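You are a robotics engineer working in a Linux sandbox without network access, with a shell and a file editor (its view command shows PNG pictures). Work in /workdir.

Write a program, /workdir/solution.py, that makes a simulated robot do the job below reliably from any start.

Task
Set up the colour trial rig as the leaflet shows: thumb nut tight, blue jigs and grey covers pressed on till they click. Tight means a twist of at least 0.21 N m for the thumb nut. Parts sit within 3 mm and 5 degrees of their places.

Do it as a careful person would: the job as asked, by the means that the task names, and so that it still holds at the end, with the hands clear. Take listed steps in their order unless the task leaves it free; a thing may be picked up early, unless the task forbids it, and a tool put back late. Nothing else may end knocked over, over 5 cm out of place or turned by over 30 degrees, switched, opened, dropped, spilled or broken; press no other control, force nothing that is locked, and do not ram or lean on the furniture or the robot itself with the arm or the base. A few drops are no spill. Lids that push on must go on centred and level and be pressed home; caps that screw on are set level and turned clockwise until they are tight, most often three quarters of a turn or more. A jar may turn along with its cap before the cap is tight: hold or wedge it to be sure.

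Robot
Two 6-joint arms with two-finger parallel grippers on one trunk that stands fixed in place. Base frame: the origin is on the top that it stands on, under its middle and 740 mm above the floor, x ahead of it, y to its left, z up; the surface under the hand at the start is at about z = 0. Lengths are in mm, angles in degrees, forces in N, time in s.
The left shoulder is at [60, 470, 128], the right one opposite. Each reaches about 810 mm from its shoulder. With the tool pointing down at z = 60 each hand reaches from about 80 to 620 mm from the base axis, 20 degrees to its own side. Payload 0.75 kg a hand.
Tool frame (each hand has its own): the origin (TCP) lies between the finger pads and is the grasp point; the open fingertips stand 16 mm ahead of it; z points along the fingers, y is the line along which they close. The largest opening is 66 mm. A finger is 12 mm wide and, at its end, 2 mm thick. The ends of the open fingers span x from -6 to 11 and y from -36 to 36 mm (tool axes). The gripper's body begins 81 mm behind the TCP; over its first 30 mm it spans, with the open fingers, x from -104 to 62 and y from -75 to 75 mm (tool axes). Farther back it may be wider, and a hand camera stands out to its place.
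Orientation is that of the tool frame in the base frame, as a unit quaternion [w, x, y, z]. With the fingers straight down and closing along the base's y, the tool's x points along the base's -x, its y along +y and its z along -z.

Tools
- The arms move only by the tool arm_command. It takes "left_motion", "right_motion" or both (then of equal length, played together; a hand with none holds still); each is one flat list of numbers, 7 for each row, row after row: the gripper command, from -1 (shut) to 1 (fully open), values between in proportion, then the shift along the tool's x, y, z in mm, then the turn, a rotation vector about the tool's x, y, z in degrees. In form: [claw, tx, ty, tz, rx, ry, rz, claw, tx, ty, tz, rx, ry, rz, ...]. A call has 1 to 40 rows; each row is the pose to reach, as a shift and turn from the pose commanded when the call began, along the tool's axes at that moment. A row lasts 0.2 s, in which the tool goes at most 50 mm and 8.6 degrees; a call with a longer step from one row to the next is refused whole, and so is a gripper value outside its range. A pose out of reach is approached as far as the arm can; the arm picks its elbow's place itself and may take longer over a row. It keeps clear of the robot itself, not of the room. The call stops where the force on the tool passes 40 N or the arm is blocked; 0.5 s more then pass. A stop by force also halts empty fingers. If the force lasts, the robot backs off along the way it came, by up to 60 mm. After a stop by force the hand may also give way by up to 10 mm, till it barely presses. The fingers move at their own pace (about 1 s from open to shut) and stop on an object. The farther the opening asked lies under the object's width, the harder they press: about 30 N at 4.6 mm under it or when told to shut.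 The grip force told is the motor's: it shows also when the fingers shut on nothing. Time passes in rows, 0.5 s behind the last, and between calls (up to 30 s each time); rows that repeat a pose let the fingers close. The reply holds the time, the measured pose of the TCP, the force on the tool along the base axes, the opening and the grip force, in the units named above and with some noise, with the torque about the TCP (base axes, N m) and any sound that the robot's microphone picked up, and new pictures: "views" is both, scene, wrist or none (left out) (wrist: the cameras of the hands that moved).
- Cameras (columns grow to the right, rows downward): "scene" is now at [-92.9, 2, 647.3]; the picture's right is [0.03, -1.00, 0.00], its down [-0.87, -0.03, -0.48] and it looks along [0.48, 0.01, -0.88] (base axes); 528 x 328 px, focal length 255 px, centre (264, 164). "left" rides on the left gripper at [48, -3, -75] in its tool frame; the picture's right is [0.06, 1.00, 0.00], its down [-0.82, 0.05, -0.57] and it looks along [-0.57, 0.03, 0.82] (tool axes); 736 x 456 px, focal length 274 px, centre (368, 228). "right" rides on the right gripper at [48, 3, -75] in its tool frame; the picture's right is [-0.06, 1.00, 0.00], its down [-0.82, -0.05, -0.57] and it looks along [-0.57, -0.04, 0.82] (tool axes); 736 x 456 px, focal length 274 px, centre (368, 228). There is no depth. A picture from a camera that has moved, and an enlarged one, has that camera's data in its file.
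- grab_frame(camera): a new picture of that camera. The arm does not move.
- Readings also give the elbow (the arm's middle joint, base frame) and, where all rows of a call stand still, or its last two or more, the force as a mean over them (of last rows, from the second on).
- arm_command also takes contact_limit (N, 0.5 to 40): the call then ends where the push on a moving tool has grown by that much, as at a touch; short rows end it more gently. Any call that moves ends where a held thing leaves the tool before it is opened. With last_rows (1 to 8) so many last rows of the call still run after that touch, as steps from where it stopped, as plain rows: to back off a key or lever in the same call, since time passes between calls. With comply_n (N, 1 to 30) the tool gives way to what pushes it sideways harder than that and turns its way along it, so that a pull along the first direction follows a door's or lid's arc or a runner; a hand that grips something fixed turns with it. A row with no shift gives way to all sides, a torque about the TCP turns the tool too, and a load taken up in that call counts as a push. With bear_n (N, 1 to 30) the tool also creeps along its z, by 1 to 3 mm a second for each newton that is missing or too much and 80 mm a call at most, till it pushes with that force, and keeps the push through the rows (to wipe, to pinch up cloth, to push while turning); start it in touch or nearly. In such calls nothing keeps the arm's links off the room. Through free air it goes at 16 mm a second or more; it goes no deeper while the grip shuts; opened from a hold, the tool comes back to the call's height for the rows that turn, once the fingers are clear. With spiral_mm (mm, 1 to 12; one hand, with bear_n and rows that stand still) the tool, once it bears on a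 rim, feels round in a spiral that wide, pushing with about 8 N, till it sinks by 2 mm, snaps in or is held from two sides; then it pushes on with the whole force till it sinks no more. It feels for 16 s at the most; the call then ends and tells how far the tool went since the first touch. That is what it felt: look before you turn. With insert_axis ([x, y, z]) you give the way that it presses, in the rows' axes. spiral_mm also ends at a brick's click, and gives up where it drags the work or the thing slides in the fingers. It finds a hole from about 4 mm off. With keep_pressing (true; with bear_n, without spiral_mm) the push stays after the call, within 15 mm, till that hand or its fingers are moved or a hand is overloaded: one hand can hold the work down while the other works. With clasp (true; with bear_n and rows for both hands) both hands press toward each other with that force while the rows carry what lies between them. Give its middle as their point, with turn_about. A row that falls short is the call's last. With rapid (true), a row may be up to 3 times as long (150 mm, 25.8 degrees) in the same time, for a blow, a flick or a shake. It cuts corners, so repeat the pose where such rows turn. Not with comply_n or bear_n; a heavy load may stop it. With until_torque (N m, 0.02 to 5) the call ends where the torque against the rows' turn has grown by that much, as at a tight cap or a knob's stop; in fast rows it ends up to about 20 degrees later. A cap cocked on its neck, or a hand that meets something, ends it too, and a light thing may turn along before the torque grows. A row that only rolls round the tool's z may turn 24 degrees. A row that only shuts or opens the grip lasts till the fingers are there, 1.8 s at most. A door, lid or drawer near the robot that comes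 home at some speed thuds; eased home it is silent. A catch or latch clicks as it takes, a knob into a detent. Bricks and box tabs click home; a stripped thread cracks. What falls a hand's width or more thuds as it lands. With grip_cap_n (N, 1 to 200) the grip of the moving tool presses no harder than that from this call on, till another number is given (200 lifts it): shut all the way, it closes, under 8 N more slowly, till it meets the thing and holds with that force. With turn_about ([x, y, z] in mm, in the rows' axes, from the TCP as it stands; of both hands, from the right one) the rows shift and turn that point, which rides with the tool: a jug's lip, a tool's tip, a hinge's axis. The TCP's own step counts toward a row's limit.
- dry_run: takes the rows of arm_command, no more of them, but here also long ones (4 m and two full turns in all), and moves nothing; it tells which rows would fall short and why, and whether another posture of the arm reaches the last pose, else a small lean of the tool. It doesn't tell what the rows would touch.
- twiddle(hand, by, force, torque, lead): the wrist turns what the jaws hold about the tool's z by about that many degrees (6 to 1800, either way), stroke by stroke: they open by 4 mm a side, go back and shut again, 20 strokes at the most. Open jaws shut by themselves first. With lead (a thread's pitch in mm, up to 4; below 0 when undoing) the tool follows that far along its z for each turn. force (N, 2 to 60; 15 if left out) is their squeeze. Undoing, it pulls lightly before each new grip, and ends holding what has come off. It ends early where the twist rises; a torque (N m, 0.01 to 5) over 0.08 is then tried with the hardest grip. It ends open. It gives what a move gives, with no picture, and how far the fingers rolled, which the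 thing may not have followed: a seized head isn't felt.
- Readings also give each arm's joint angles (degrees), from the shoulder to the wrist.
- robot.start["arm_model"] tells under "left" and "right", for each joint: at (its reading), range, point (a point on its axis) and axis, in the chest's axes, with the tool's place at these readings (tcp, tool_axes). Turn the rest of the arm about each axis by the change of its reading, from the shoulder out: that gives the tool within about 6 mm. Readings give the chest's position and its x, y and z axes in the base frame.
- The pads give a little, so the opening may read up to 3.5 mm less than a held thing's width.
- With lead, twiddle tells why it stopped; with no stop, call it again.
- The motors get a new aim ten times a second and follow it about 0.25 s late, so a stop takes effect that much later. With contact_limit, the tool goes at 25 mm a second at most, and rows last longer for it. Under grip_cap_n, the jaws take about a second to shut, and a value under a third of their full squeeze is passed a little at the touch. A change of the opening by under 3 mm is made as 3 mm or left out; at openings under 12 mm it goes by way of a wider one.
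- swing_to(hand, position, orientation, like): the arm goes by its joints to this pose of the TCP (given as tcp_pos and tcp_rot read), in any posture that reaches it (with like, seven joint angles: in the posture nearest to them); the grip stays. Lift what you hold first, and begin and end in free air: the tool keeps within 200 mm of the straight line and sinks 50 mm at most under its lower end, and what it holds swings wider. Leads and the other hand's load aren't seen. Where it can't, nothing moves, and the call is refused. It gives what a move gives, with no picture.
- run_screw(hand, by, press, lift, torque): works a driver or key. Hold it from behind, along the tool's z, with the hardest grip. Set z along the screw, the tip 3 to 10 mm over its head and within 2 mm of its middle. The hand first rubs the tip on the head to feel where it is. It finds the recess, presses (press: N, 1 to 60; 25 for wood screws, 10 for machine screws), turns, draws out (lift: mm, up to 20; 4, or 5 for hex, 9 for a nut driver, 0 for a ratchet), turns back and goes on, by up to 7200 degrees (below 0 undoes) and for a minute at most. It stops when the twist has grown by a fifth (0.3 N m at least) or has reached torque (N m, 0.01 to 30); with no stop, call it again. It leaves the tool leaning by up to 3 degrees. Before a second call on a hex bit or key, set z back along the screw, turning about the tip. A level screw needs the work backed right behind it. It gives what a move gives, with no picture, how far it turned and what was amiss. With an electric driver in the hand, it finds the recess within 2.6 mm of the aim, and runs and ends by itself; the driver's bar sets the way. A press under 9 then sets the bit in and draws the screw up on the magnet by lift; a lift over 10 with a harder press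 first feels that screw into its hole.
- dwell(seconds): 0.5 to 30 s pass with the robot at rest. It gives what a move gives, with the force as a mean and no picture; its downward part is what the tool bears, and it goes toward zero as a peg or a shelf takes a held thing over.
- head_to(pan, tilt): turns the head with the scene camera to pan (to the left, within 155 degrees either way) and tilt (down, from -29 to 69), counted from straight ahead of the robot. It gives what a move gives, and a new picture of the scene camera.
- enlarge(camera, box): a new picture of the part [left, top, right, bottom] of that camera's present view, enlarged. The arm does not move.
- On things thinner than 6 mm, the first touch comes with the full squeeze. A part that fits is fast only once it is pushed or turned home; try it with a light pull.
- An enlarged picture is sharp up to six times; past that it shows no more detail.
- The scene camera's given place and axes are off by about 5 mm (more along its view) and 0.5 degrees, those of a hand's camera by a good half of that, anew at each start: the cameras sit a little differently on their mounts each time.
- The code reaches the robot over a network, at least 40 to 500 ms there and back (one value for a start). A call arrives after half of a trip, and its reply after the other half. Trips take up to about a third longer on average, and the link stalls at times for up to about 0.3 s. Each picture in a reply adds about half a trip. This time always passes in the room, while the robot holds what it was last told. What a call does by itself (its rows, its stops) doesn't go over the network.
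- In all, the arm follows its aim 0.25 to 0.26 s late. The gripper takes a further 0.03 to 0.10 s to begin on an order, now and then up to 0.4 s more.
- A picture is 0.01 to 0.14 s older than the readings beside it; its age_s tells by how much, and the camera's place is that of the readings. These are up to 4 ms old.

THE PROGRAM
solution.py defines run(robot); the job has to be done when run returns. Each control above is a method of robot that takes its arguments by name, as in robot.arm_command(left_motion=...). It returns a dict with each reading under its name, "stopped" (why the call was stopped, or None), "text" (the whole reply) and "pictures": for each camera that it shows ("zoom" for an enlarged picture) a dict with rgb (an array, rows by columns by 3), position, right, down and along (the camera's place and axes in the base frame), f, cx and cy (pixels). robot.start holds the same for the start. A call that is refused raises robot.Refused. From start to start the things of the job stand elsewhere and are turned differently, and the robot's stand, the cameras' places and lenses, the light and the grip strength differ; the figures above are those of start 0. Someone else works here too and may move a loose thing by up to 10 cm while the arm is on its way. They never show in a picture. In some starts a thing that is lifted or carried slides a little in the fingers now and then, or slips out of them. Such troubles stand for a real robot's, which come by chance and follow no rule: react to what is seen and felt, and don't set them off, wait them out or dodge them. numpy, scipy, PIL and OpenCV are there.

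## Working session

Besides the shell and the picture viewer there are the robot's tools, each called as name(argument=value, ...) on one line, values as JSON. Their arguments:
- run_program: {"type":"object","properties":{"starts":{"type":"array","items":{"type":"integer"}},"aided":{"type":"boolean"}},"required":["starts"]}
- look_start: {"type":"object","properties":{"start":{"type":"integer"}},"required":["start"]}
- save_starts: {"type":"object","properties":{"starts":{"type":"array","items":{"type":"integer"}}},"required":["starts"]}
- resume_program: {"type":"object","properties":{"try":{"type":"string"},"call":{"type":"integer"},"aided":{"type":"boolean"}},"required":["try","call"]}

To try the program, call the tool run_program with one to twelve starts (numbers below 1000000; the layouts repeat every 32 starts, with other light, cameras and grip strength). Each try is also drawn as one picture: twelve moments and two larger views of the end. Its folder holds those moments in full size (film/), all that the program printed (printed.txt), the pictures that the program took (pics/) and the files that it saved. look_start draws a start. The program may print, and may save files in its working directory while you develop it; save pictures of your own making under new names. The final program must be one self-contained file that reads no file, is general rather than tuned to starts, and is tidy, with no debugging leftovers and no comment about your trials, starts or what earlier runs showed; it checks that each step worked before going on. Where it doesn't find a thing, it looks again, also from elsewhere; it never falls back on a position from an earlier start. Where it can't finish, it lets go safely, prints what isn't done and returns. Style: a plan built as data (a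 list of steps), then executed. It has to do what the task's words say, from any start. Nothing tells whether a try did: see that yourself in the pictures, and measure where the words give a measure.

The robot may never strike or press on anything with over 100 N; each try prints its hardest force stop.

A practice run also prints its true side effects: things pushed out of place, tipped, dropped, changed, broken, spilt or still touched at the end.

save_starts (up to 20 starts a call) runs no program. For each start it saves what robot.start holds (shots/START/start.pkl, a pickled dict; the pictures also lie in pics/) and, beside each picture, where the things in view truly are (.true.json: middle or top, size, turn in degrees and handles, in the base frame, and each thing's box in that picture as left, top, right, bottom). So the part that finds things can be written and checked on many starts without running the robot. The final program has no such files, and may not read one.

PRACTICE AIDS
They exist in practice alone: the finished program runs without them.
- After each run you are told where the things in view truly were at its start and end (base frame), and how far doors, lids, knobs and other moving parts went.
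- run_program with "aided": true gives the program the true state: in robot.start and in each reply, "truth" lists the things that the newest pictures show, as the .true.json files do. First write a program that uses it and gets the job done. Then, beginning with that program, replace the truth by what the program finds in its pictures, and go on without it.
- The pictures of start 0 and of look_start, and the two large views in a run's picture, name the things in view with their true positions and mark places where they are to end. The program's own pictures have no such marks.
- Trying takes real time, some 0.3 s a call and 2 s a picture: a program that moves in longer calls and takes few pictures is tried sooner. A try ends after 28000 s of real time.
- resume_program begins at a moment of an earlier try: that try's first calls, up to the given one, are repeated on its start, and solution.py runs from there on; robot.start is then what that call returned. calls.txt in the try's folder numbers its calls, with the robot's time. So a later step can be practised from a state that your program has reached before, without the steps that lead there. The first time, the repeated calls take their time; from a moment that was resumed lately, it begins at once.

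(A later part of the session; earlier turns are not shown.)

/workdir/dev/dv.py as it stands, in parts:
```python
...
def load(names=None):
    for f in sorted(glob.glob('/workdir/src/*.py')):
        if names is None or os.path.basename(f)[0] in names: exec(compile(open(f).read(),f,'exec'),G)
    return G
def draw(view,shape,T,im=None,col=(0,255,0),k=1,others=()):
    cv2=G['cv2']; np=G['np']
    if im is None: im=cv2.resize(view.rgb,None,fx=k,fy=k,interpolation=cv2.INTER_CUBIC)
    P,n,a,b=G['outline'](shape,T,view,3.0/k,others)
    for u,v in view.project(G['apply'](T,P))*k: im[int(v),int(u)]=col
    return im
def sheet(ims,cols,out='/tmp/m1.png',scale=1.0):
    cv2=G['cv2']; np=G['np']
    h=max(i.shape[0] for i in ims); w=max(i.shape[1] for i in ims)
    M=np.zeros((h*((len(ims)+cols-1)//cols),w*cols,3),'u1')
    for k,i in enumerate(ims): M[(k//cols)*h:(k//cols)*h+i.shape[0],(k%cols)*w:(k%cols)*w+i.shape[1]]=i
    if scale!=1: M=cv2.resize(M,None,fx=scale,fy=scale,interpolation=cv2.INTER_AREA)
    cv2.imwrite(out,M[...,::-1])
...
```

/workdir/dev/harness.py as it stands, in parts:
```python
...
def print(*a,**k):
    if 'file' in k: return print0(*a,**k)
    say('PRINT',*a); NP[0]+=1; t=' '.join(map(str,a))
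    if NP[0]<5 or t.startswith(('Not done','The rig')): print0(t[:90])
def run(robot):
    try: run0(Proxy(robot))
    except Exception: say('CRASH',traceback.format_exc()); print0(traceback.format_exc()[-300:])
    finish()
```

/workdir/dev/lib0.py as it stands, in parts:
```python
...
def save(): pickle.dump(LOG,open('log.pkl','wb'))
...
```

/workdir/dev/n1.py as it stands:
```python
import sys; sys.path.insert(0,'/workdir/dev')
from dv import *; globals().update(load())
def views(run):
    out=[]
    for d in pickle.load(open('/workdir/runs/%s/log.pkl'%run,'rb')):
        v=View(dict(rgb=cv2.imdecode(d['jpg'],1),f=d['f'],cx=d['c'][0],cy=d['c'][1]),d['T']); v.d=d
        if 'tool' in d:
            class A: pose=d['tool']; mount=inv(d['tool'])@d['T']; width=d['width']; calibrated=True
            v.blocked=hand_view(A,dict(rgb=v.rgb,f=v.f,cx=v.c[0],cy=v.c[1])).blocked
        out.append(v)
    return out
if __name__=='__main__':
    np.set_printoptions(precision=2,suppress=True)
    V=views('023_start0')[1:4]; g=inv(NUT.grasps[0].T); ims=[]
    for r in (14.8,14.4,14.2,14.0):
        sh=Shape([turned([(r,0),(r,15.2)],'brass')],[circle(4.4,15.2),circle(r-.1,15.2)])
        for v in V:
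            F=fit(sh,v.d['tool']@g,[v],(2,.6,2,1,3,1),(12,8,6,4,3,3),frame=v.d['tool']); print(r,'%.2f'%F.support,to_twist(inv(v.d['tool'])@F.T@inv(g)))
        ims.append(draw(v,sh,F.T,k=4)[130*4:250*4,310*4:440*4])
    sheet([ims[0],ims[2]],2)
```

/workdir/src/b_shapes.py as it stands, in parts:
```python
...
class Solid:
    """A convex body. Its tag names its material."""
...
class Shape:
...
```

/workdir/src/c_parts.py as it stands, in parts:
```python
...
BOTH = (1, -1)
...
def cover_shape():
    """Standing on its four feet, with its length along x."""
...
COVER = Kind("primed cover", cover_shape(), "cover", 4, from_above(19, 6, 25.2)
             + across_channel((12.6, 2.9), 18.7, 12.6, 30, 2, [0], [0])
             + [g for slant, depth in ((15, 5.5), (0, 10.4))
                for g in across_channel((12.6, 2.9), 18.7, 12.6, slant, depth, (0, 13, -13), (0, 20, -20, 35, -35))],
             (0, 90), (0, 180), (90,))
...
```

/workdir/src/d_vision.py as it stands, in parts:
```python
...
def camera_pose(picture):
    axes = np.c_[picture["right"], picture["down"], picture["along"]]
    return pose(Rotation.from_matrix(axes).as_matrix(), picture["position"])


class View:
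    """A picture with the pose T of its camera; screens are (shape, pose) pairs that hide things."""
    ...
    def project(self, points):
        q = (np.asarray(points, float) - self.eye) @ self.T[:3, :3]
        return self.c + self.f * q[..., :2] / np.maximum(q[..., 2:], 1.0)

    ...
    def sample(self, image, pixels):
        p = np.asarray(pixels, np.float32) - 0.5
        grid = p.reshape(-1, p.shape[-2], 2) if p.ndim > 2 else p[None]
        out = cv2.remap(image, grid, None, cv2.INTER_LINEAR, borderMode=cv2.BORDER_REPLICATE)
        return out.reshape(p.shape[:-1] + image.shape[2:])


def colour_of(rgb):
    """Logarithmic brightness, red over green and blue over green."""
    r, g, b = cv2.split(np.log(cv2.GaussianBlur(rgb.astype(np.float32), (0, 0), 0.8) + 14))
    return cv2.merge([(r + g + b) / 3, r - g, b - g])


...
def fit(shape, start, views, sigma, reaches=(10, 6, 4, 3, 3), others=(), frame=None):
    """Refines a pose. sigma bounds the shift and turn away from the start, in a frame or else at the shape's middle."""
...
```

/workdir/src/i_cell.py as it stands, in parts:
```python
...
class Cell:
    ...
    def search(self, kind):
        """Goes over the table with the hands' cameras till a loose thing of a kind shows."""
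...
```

View /tmp/m.png

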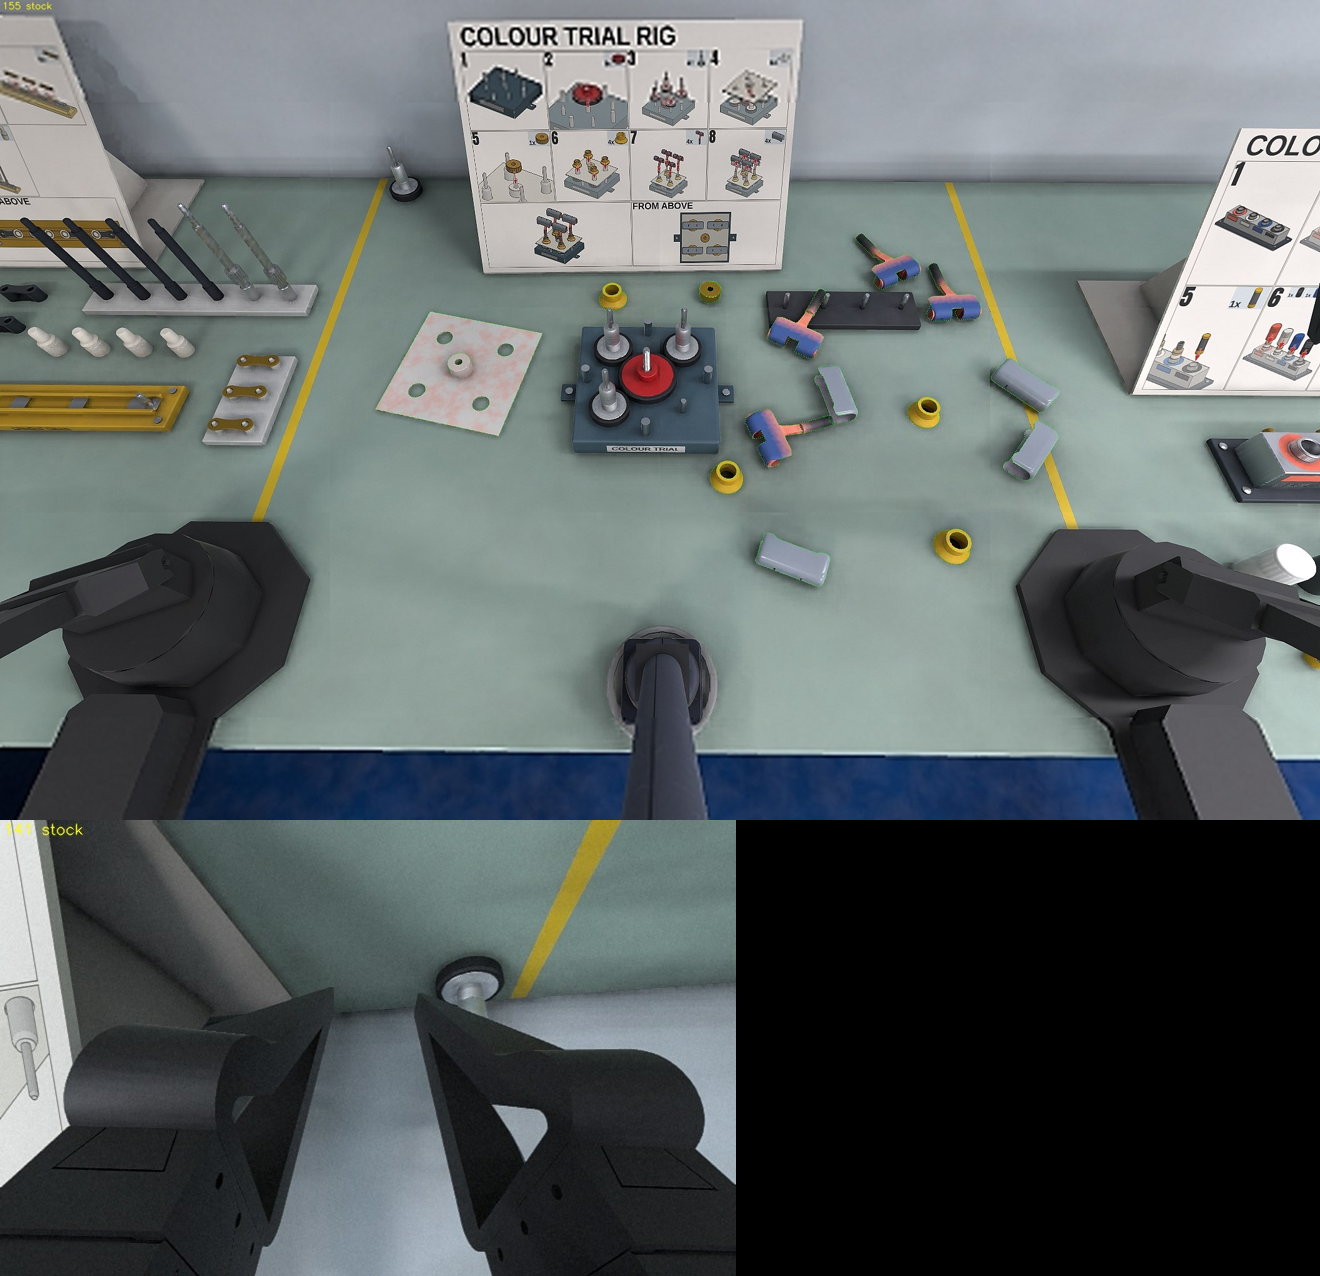

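```bash
cd /workdir; ls shots | tr '\n' ' '; cat dev/det.py; cat > /tmp/edge.py <<'E'
import sys; sys.path.insert(0,'/workdir/dev')
from dv import *; globals().update(load())
import json
for s in sorted(map(int,os.listdir('/workdir/shots'))):
    st=pickle.load(open('/workdir/shots/%d/start.pkl'%s,'rb')); p=st['pictures']['scene']; v=View(p,camera_pose(p))
    tr=json.load(open(glob.glob('/workdir/shots/%d/**/*scene.true.json'%s,recursive=True)[0])); tr=tr if isinstance(tr,list) else tr['things']
    lf=[t for t in tr if 'leaflet' in t['name']]; b=[t for t in tr if 'base' in t['name']]
    xs=np.arange(600,900,2.); out=[]
    for y in (-500,-420,380,440):
        c=v.sample(colour_of(v.rgb),v.project(np.c_[xs,np.full(len(xs),y),0*xs]))
        g=np.abs(np.gradient(c[:,1]))+np.abs(np.gradient(c[:,2])); g=ndimage.gaussian_filter1d(g,2); out.append(xs[g.argmax()])
    print(s,out,[(t['name'][:9],t.get('centre',t.get('top')),t.get('yaw')) for t in lf+b][:2])
E
python3 /tmp/edge.py
```

```text
0 1 10 11 12 13 14 15 16 17 18 19 2 20 21 3 32 33 34 35 36 37 38 39 4 5 6 64 65 66 67 68 69 7 70 71 8 9 import sys; sys.path.insert(0,'/workdir/dev')
from sv import *; st0=stitched; globals().update(load('abcdegh')); import sv; sv.stitched=st0
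np.set_printoptions(precision=2,suppress=True,linewidth=190)
KINDS={k.name:k for k in list(globals().values()) if isinstance(k,Kind)}
ims=[]; RES={}
for n in list(map(int,sys.argv[1:])) or LAY:
    p,TT,o=survey_data(n); v=View(p,camera_pose(p)); v.screens=[(TRUNK,np.eye(4))]; t0=time.time(); O=Overhead(v)
    F=find(O,{k:1 for k in FIXTURES},[]); F+=find(O,{k:k.count for k in PARTS},F,upset=PARTS if os.environ.get('UP') else ())
    RES[n]=[(t.kind.name,t.T) for t in F]
    s='%d %.0fs n=%d '%(n,time.time()-t0,len(F))
    for k in FIXTURES+PARTS: s+=k.name.split()[-1][:4]+' '+','.join('%.0f'%(100*t.merit) for t in F if t.kind is k)+' '
    print(s); E=[]
    for e in TT:
        c=[t for t in F if t.kind.name==e['name']]
        if not c: print('   MISSING',e['name'],e['centre']); continue
        t=min(c,key=lambda t:np.linalg.norm(t.middle-e['centre'])); d=t.middle-e['centre']; E.append(d)
        dy=0 if t.shape.round else wrap(heading(t.T[:3,0])-e['yaw'],90 if t.kind is SHIELD else 360)
        if np.linalg.norm(d)>11 or abs(dy)>5: print('   off',e['name'],e['centre'],d.round(0),'yaw %.0f'%dy,'tilt',e['tilt'],'%.0f'%angle_between(t.T[:3,2],UP))
    im=v.rgb.copy()
    for t in F: draw(v,t.shape,t.T,im)
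    ims.append(im[300:1100,400:1750])
pickle.dump(RES,open('/workdir/dev/layouts%d.pkl'%len(RES),'wb'))
sheet(ims[:2],1,'/tmp/m1.png',1)
0 [np.float64(746.0), np.float64(744.0), np.float64(896.0), np.float64(600.0)] []
1 [np.float64(732.0), np.float64(750.0), np.float64(648.0), np.float64(720.0)] []
2 [np.float64(734.0), np.float64(738.0), np.float64(736.0), np.float64(648.0)] []
3 [np.float64(600.0), np.float64(628.0), np.float64(742.0), np.float64(746.0)] []
4 [np.float64(736.0), np.float64(854.0), np.float64(672.0), np.float64(600.0)] []
5 [np.float64(678.0), np.float64(726.0), np.float64(716.0), np.float64(754.0)] []
6 [np.float64(694.0), np.float64(606.0), np.float64(754.0), np.float64(730.0)] []
7 [np.float64(600.0), np.float64(630.0), np.float64(706.0), np.float64(736.0)] []
8 [np.float64(646.0), np.float64(742.0), np.float64(740.0), np.float64(752.0)] []
9 [np.float64(600.0), np.float64(752.0), np.float64(772.0), np.float64(622.0)] []
10 [np.float64(828.0), np.float64(636.0), np.float64(858.0), np.float64(758.0)] []
11 [np.float64(746.0), np.float64(746.0), np.float64(742.0), np.float64(632.0)] []
12 [np.float64(672.0), np.float64(736.0), np.float64(736.0), np.float64(668.0)] []
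13 [np.float64(734.0), np.float64(606.0), np.float64(728.0), np.float64(736.0)] []
14 [np.float64(696.0), np.float64(864.0), np.float64(706.0), np.float64(606.0)] []
15 [np.float64(734.0), np.float64(736.0), np.float64(654.0), np.float64(600.0)] []
16 [np.float64(710.0), np.float64(714.0), np.float64(730.0), np.float64(728.0)] []
17 [np.float64(690.0), np.float64(686.0), np.float64(696.0), np.float64(608.0)] []
18 [np.float64(658.0), np.float64(762.0), np.float64(680.0), np.float64(746.0)] []
19 [np.float64(750.0), np.float64(750.0), np.float64(622.0), np.float64(864.0)] []
20 [np.float64(760.0), np.float64(764.0), np.float64(600.0), np.float64(698.0)] []
21 [np.float64(746.0), np.float64(744.0), np.float64(608.0), np.float64(744.0)] []
32 [np.float64(752.0), np.float64(800.0), np.float64(742.0), np.float64(738.0)] []
33 [np.float64(746.0), np.float64(724.0), np.float64(662.0), np.float64(630.0)] []
34 [np.float64(644.0), np.float64(642.0), np.float64(746.0), np.float64(740.0)] []
35 [np.float64(734.0), np.float64(714.0), np.float64(754.0), np.float64(752.0)] []
36 [np.float64(772.0), np.float64(772.0), np.float64(668.0), np.float64(712.0)] []
37 [np.float64(750.0), np.float64(664.0), np.float64(746.0), np.float64(744.0)] []
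38 [np.float64(756.0), np.float64(666.0), np.float64(744.0), np.float64(744.0)] []
39 [np.float64(600.0), np.float64(600.0), np.float64(678.0), np.float64(738.0)] []
64 [np.float64(744.0), np.float64(742.0), np.float64(754.0), np.float64(624.0)] []
65 [np.float64(726.0), np.float64(680.0), np.float64(660.0), np.float64(728.0)] []
66 [np.float64(734.0), np.float64(734.0), np.float64(740.0), np.float64(738.0)] []
67 [np.float64(674.0), np.float64(738.0), np.float64(682.0), np.float64(730.0)] []
68 [np.float64(744.0), np.float64(748.0), np.float64(654.0), np.float64(758.0)] []
69 [np.float64(722.0), np.float64(682.0), np.float64(732.0), np.float64(738.0)] []
70 [np.float64(720.0), np.float64(664.0), np.float64(702.0), np.float64(622.0)] []
71 [np.float64(708.0), np.float64(600.0), np.float64(752.0), np.float64(752.0)] []
```

```bash
cd /workdir; cat dev/sv.py | head -30; python3 - <<'E'
import pickle,numpy as np
R=pickle.load(open('/workdir/dev/layouts17.pkl','rb'))
for n,L in R.items():
    d={k:T for k,T in L}; print(n,'leaflet',d['leaflet'][:2,3].round(),'base',d['base'][:2,3].round(),'max x',max(round(T[0,3]) for k,T in L if k not in('leaflet',)))
E
```

```text
import sys; sys.path.insert(0,'/workdir/dev')
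from dv import *; globals().update(load('abd'))
ZOOM=4
def stitched(overview, tiles):
    """One sharp picture from an overview and enlarged parts of it, in the overview's colours."""
    rgb = cv2.resize(overview["rgb"], None, fx=ZOOM, fy=ZOOM, interpolation=cv2.INTER_CUBIC)
    for (left, top, right, bottom), tile in tiles:
        coarse = overview["rgb"][top:bottom, left:right].astype(np.float32)
        small = cv2.resize(tile["rgb"], coarse.shape[1::-1], interpolation=cv2.INTER_AREA).astype(np.float32)
        ratio = (cv2.GaussianBlur(coarse, (0, 0), 9) + 8) / (cv2.GaussianBlur(small, (0, 0), 9) + 8)
        size = ((right - left) * ZOOM, (bottom - top) * ZOOM)
        sharp = (cv2.resize(tile["rgb"], size, interpolation=cv2.INTER_AREA) + 8.0) * cv2.resize(ratio, size) - 8
        rgb[top * ZOOM:bottom * ZOOM, left * ZOOM:right * ZOOM] = np.clip(sharp, 0, 255)
    return dict(overview, rgb=rgb, **{key: overview[key] * ZOOM for key in ("f", "cx", "cy")})
def survey_data(n):
    f=sorted(glob.glob(f'/workdir/runs/*_start{n}/survey.pkl'))[-1]; o=pickle.load(open(f,'rb'))
    boxes=[[132*i,41+82*j,132*i+132,41+82*j+82] for j in range(3) for i in range(4)]
    T={}
    for e in [o['start'],o['head']]+o['tiles']:
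        for t in e.get('truth') or []: T[(t['name'],*np.round(t['centre']))]=t
    return stitched(o['head']['pictures']['scene'],[(b,t['pictures']['zoom']) for b,t in zip(boxes,o['tiles'])]),list(T.values()),o
LAY=[0,1,2,3,4,5,6,7,8,9,10,11,13,14,16,17,21]
if __name__=='__main__':
    for k,n in enumerate((14,9)):
        p,T,o=survey_data(n); print(n,len(T),[(round(t['pictures']['zoom']['f']/p['f'],3),t['pictures']['zoom']['cx'],t['pictures']['zoom']['cy']) for t in o['tiles'][:5]],p['cx'],p['cy'])
        sheet([p['rgb'][100:1200,150:2000]],1,f'/tmp/m{k+1}.png',0.85)
0 leaflet [540.  23.] base [336.  21.] max x 608
1 leaflet [552.  44.] base [342.  16.] max x 654
2 leaflet [547.   4.] base [334.  17.] max x 590
3 leaflet [557.  15.] base [338.  15.] max x 545
4 leaflet [543.  -7.] base [330.  15.] max x 606
5 leaflet [542. -37.] base [333. -25.] max x 620
6 leaflet [555. -86.] base [343. -81.] max x 592
7 leaflet [538.  15.] base [334.  13.] max x 624
8 leaflet [541. -87.] base [336. -88.] max x 578
9 leaflet [553.  38.] base [343.  20.] max x 649
10 leaflet [564. -87.] base [343. -83.] max x 631
11 leaflet [550.  20.] base [337.  15.] max x 615
13 leaflet [546. -52.] base [333. -79.] max x 516
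14 leaflet [ 558. -184.] base [ 337. -177.] max x 596
16 leaflet [521.  20.] base [304. -28.] max x 560
17 leaflet [494.  23.] base [289.  23.] max x 560
21 leaflet [ 549. -115.] base [339. -76.] max x 600
```

```bash
cd /workdir; for s in 0 2 3 4 5 6 7; do echo -n "$s: "; sed -n '/STEP tighten/,/open 42/p' runs/028_start$s/trace.txt | awk '/open 42/{exit} /open 0/{f=1; printf "%s %s | ",$5,$6; next} f{for(i=1;i<=NF;i++) if($i=="Mz") printf "%s ",$(i+1)}'; echo; done; for s in 0 2 3 4 6 7; do echo -n "$s host: "; sed -n '/STEP put_on far left cover/,$p' runs/028_start$s/trace.txt | grep "refit trial jig" | awk '{printf "%s/%s ",$5,$6}' | cut -c1-200; echo; done; cat runs/028_start*/trace.txt | grep " refit " | awk '{k=$4; a[k]=a[k]" "$5} END{for(k in a) print k, a[k]}' | python3 -c "
import sys,numpy as np
for l in sys.stdin:
    p=l.split(); print(p[0],len(p)-1,np.percentile(list(map(float,p[1:])),[0,5,25,50]).round(2))"; cat runs/028_start*/trace.txt | grep -A1 " grip " | grep " grip " | awk '{print $3}' | sort -n | head -20 | tr '\n' ' '
```

```text
0: 29.0 30N | 0.23 0.34 0.36 
2: 29.0 29N | 0.00 0.09 0.12 0.11 0.10 0.09 0.14 0.23 0.23 0.30 0.36 
3: 28.5 33N | 0.26 0.30 0.35 
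4: 29.0 33N | 0.20 0.24 0.22 0.08 0.07 0.05 0.05 0.02 0.09 0.21 0.28 0.32 0.34 0.35 
5: 29.0 27N | 0.24 0.17 0.04 0.07 0.09 0.13 0.21 0.25 0.32 0.40 
6: 29.1 34N | 0.21 0.30 0.35 
7: 28.9 32N | 0.26 0.35 
0 host: 0.99/n=101 0.96/n=101 0.28/n=92 0.29/n=91 0.40/n=66 0.50/n=61 0.00/n=0 0.00/n=0 0.00/n=0 0.00/n=0 0.31/n=104 0.28/n=118 0.31/n=100 0.36/n=96 

2 host: 0.71/n=49 0.79/n=42 0.88/n=88 0.84/n=86 0.30/n=17 0.73/n=13 0.12/n=19 0.19/n=19 

3 host: 0.98/n=104 0.94/n=106 0.18/n=100 0.20/n=93 0.00/n=0 0.00/n=0 0.23/n=104 0.18/n=97 0.00/n=0 0.00/n=0 0.38/n=63 0.33/n=66 0.00/n=0 0.00/n=0 

4 host: 0.98/n=109 0.92/n=131 0.29/n=71 0.27/n=44 0.26/n=113 0.25/n=106 0.00/n=0 0.00/n=0 0.32/n=74 0.26/n=49 0.00/n=0 0.00/n=0 0.00/n=0 0.00/n=0 

6 host: 0.76/n=61 0.66/n=50 0.87/n=86 0.76/n=59 0.93/n=45 0.67/n=52 0.98/n=12 0.00/n=0 0.00/n=0 0.86/n=14 0.92/n=12 1.00/n=1 0.00/n=0 0.00/n=0 

7 host: 0.65/n=37 0.62/n=41 0.74/n=72 0.97/n=64 0.59/n=45 0.46/n=39 0.58/n=47 0.67/n=60 0.19/n=93 0.38/n=80 0.23/n=110 0.40/n=133 0.50/n=39 0.63/n=46 0.36/n=66 0.26/n=71 

spindle 31 [0.86 0.87 0.9  0.91]
nut 53 [0.71 0.74 0.76 0.79]
wheel 8 [0.81 0.82 0.86 0.9 ]
shield 7 [0.93 0.93 0.94 0.95]
cone 24 [0.89 0.91 0.94 0.96]
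jig 214 [0.   0.   0.62 0.83]
cover 34 [0.42 0.53 0.77 0.86]
0.55 0.55 0.56 0.57 0.58 0.58 0.59 0.60 0.60 0.60 0.60 0.62 0.62 0.62 0.63 0.63 0.63 0.65 0.65 0.66 
```

```bash
cd /workdir/runs; grep -H " grip 0\.[56]" 028_start*/trace.txt | awk '{print $1,$3,$4}' | sed 's#/trace.txt:##; s/028_start//' | tr '\n' ';' | cut -c1-900; cat > /tmp/pick.py <<'E'
import sys,re,subprocess
from PIL import Image
out=subprocess.run("grep -H ' grip 0\\.[56]' /workdir/runs/028_start*/trace.txt",shell=True,capture_output=True,text=True).stdout.strip().split('\n')
L=[(float(l.split()[2]),re.search(r'runs/(\w+)/',l)[1],int(re.search(r'\[(\d+)\]',l)[1])) for l in out]; L.sort()
L=L[::3][:8]; M=Image.new('RGB',(4*360,2*450))
for k,(s,r,c) in enumerate(L): M.paste(Image.open('/workdir/runs/%s/v_%04d_grip.jpg'%(r,c)).crop((260,60,500,360)).resize((360,450),Image.LANCZOS),((k%4)*360,(k//4)*450))
print(L); M.save('/tmp/m.png')
E
python3 /tmp/pick.py
```

```text
0[675] 0.69 n=141;0[678] 0.67 n=144;0[777] 0.67 n=137;0[870] 0.68 n=147;0[1063] 0.59 n=130;0[1065] 0.65 n=129;0[1111] 0.55 n=129;0[1194] 0.62 n=136;2[707] 0.69 n=143;2[1236] 0.68 n=147;3[645] 0.62 n=138;3[648] 0.68 n=136;3[750] 0.68 n=138;3[941] 0.68 n=138;3[1125] 0.68 n=136;4[712] 0.65 n=130;4[715] 0.66 n=130;4[717] 0.66 n=128;4[838] 0.60 n=128;4[938] 0.57 n=132;4[1135] 0.63 n=130;6[415] 0.67 n=85;6[577] 0.55 n=152;6[580] 0.68 n=153;6[614] 0.62 n=159;6[617] 0.67 n=153;6[619] 0.58 n=153;6[651] 0.60 n=152;6[654] 0.58 n=157;6[656] 0.60 n=154;7[61] 0.66 n=127;7[764] 0.63 n=146;7[769] 0.66 n=141;7[937] 0.67 n=139;7[1101] 0.69 n=115;7[1132] 0.63 n=125;7[1200] 0.60 n=125;7[1339] 0.68 n=139;7[1342] 0.68 n=135;7[1400] 0.56 n=136;
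[(0.55, '028_start0', 1111), (0.57, '028_start4', 938), (0.59, '028_start0', 1063), (0.6, '028_start6', 656), (0.62, '028_start3', 645), (0.63, '028_start7', 764), (0.65, '028_start4', 712), (0.66, '028_start7', 61)]
```

View /tmp/m.png

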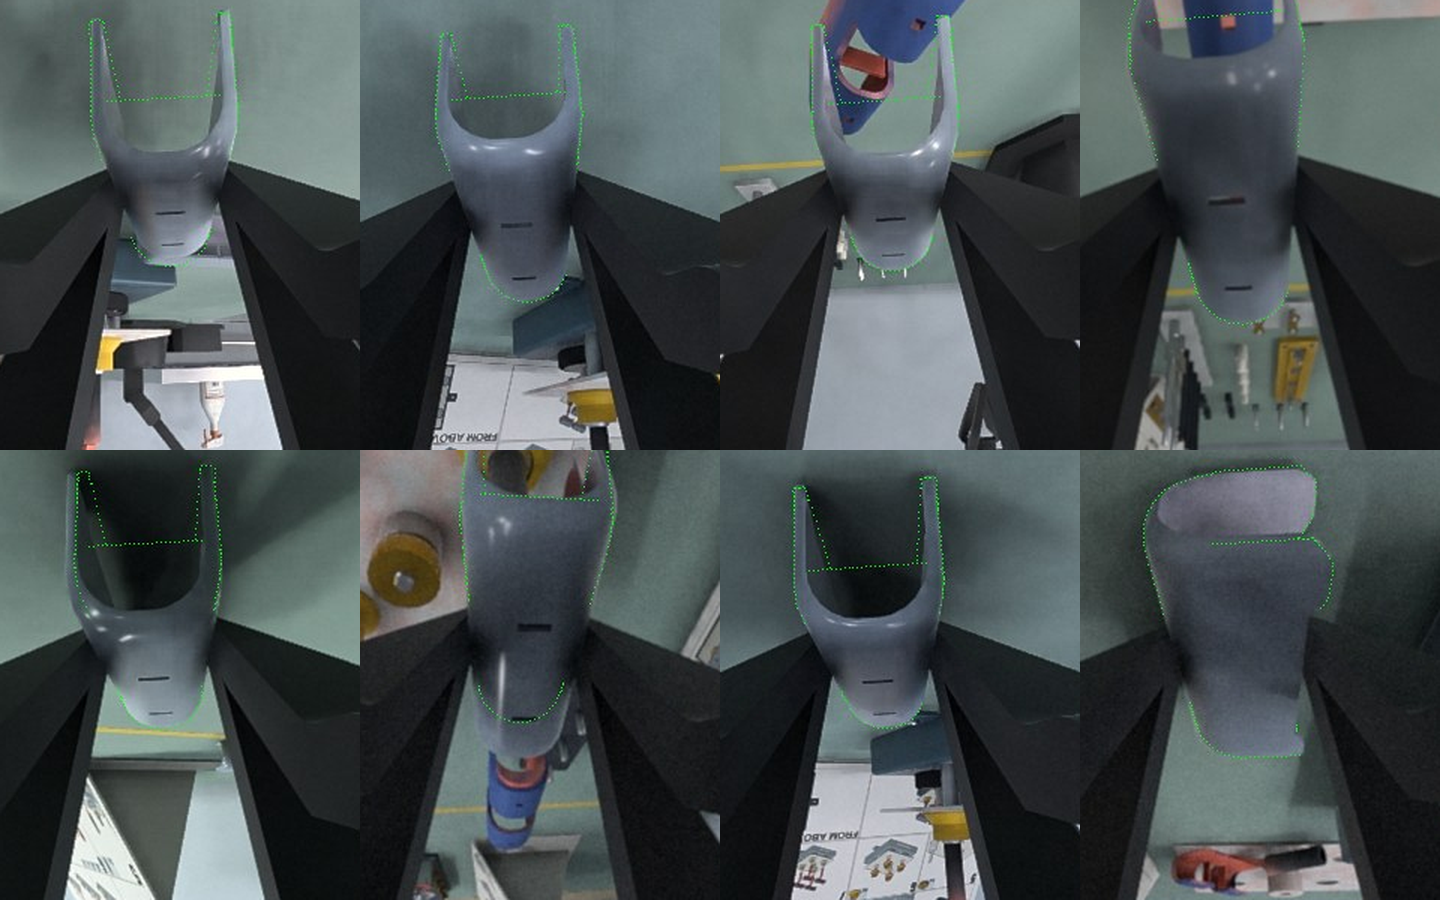

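```bash
cd /workdir; cat > /tmp/cov.py <<'E'
import sys; sys.path.insert(0,'/workdir/dev')
from n1 import *
np.set_printoptions(precision=2,suppress=True,linewidth=150)
def cover2(rin,n=6,zc=18.7,rout=10.5,xe=35.7):
    old=cover_shape().solids[1:]
    sec=[(31,12.6),(34,11.8),(xe,rout),(xe,rin),(31,10.8)]
    segs=[]
    for k in range(n):
        P=[(sx*x,r*np.cos(a),zc+r*np.sin(a)) for sx in BOTH for x,r in sec for a in np.radians(np.linspace(k,k+1,3)*180/n)]
        segs.append(Solid(np.array(P),'cover'))
    return Shape(segs+old)
VV=[]
for r in (0,3,4,6,7):
    V=[v for v in views('028_start%d'%r) if v.d.get('load') and v.d['load'][0]=='primed cover']
    VV+=V[1::max(len(V)//9,1)]
print(len(VV))
def score(sh):
    S=[];C=[];t0=time.time()
    for v in VV:
        tool=v.d['tool']; F=fit(sh,tool@v.d['load'][1],[v],(2,0.6,2,1,3,1),(12,8,6,4,3,3),frame=tool); S.append(F.support); v.F=F
    return np.percentile(S,[5,25,50,75]).round(2),'%.3f'%np.mean(S),'%.0fms'%((time.time()-t0)/len(VV)*1000)
print('old',score(COVER.shape))
for rin in (8.6,9.2,9.6,10,10.4): print(rin,score(cover2(rin)))
for n in (4,5): print(n,score(cover2(9.8,n)))
sh=cover2(9.6); score(sh)
sheet([draw(v,sh,v.F.T,k=2)[100:700,540:980] for v in VV[2::6][:8]],4,'/tmp/m.png',0.8)
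E
python3 /tmp/cov.py
```

```text
53
old (array([0.59, 0.69, 0.74, 0.82]), '0.754', '24ms')
8.6 (array([0.61, 0.68, 0.76, 0.82]), '0.754', '53ms')
9.2 (array([0.6 , 0.71, 0.76, 0.83]), '0.759', '68ms')
9.6 (array([0.66, 0.71, 0.76, 0.82]), '0.765', '42ms')
10 (array([0.64, 0.71, 0.75, 0.81]), '0.758', '43ms')
10.4 (array([0.6 , 0.68, 0.73, 0.8 ]), '0.738', '42ms')
4 (array([0.59, 0.67, 0.74, 0.81]), '0.742', '37ms')
5 (array([0.64, 0.71, 0.78, 0.83]), '0.768', '37ms')
```

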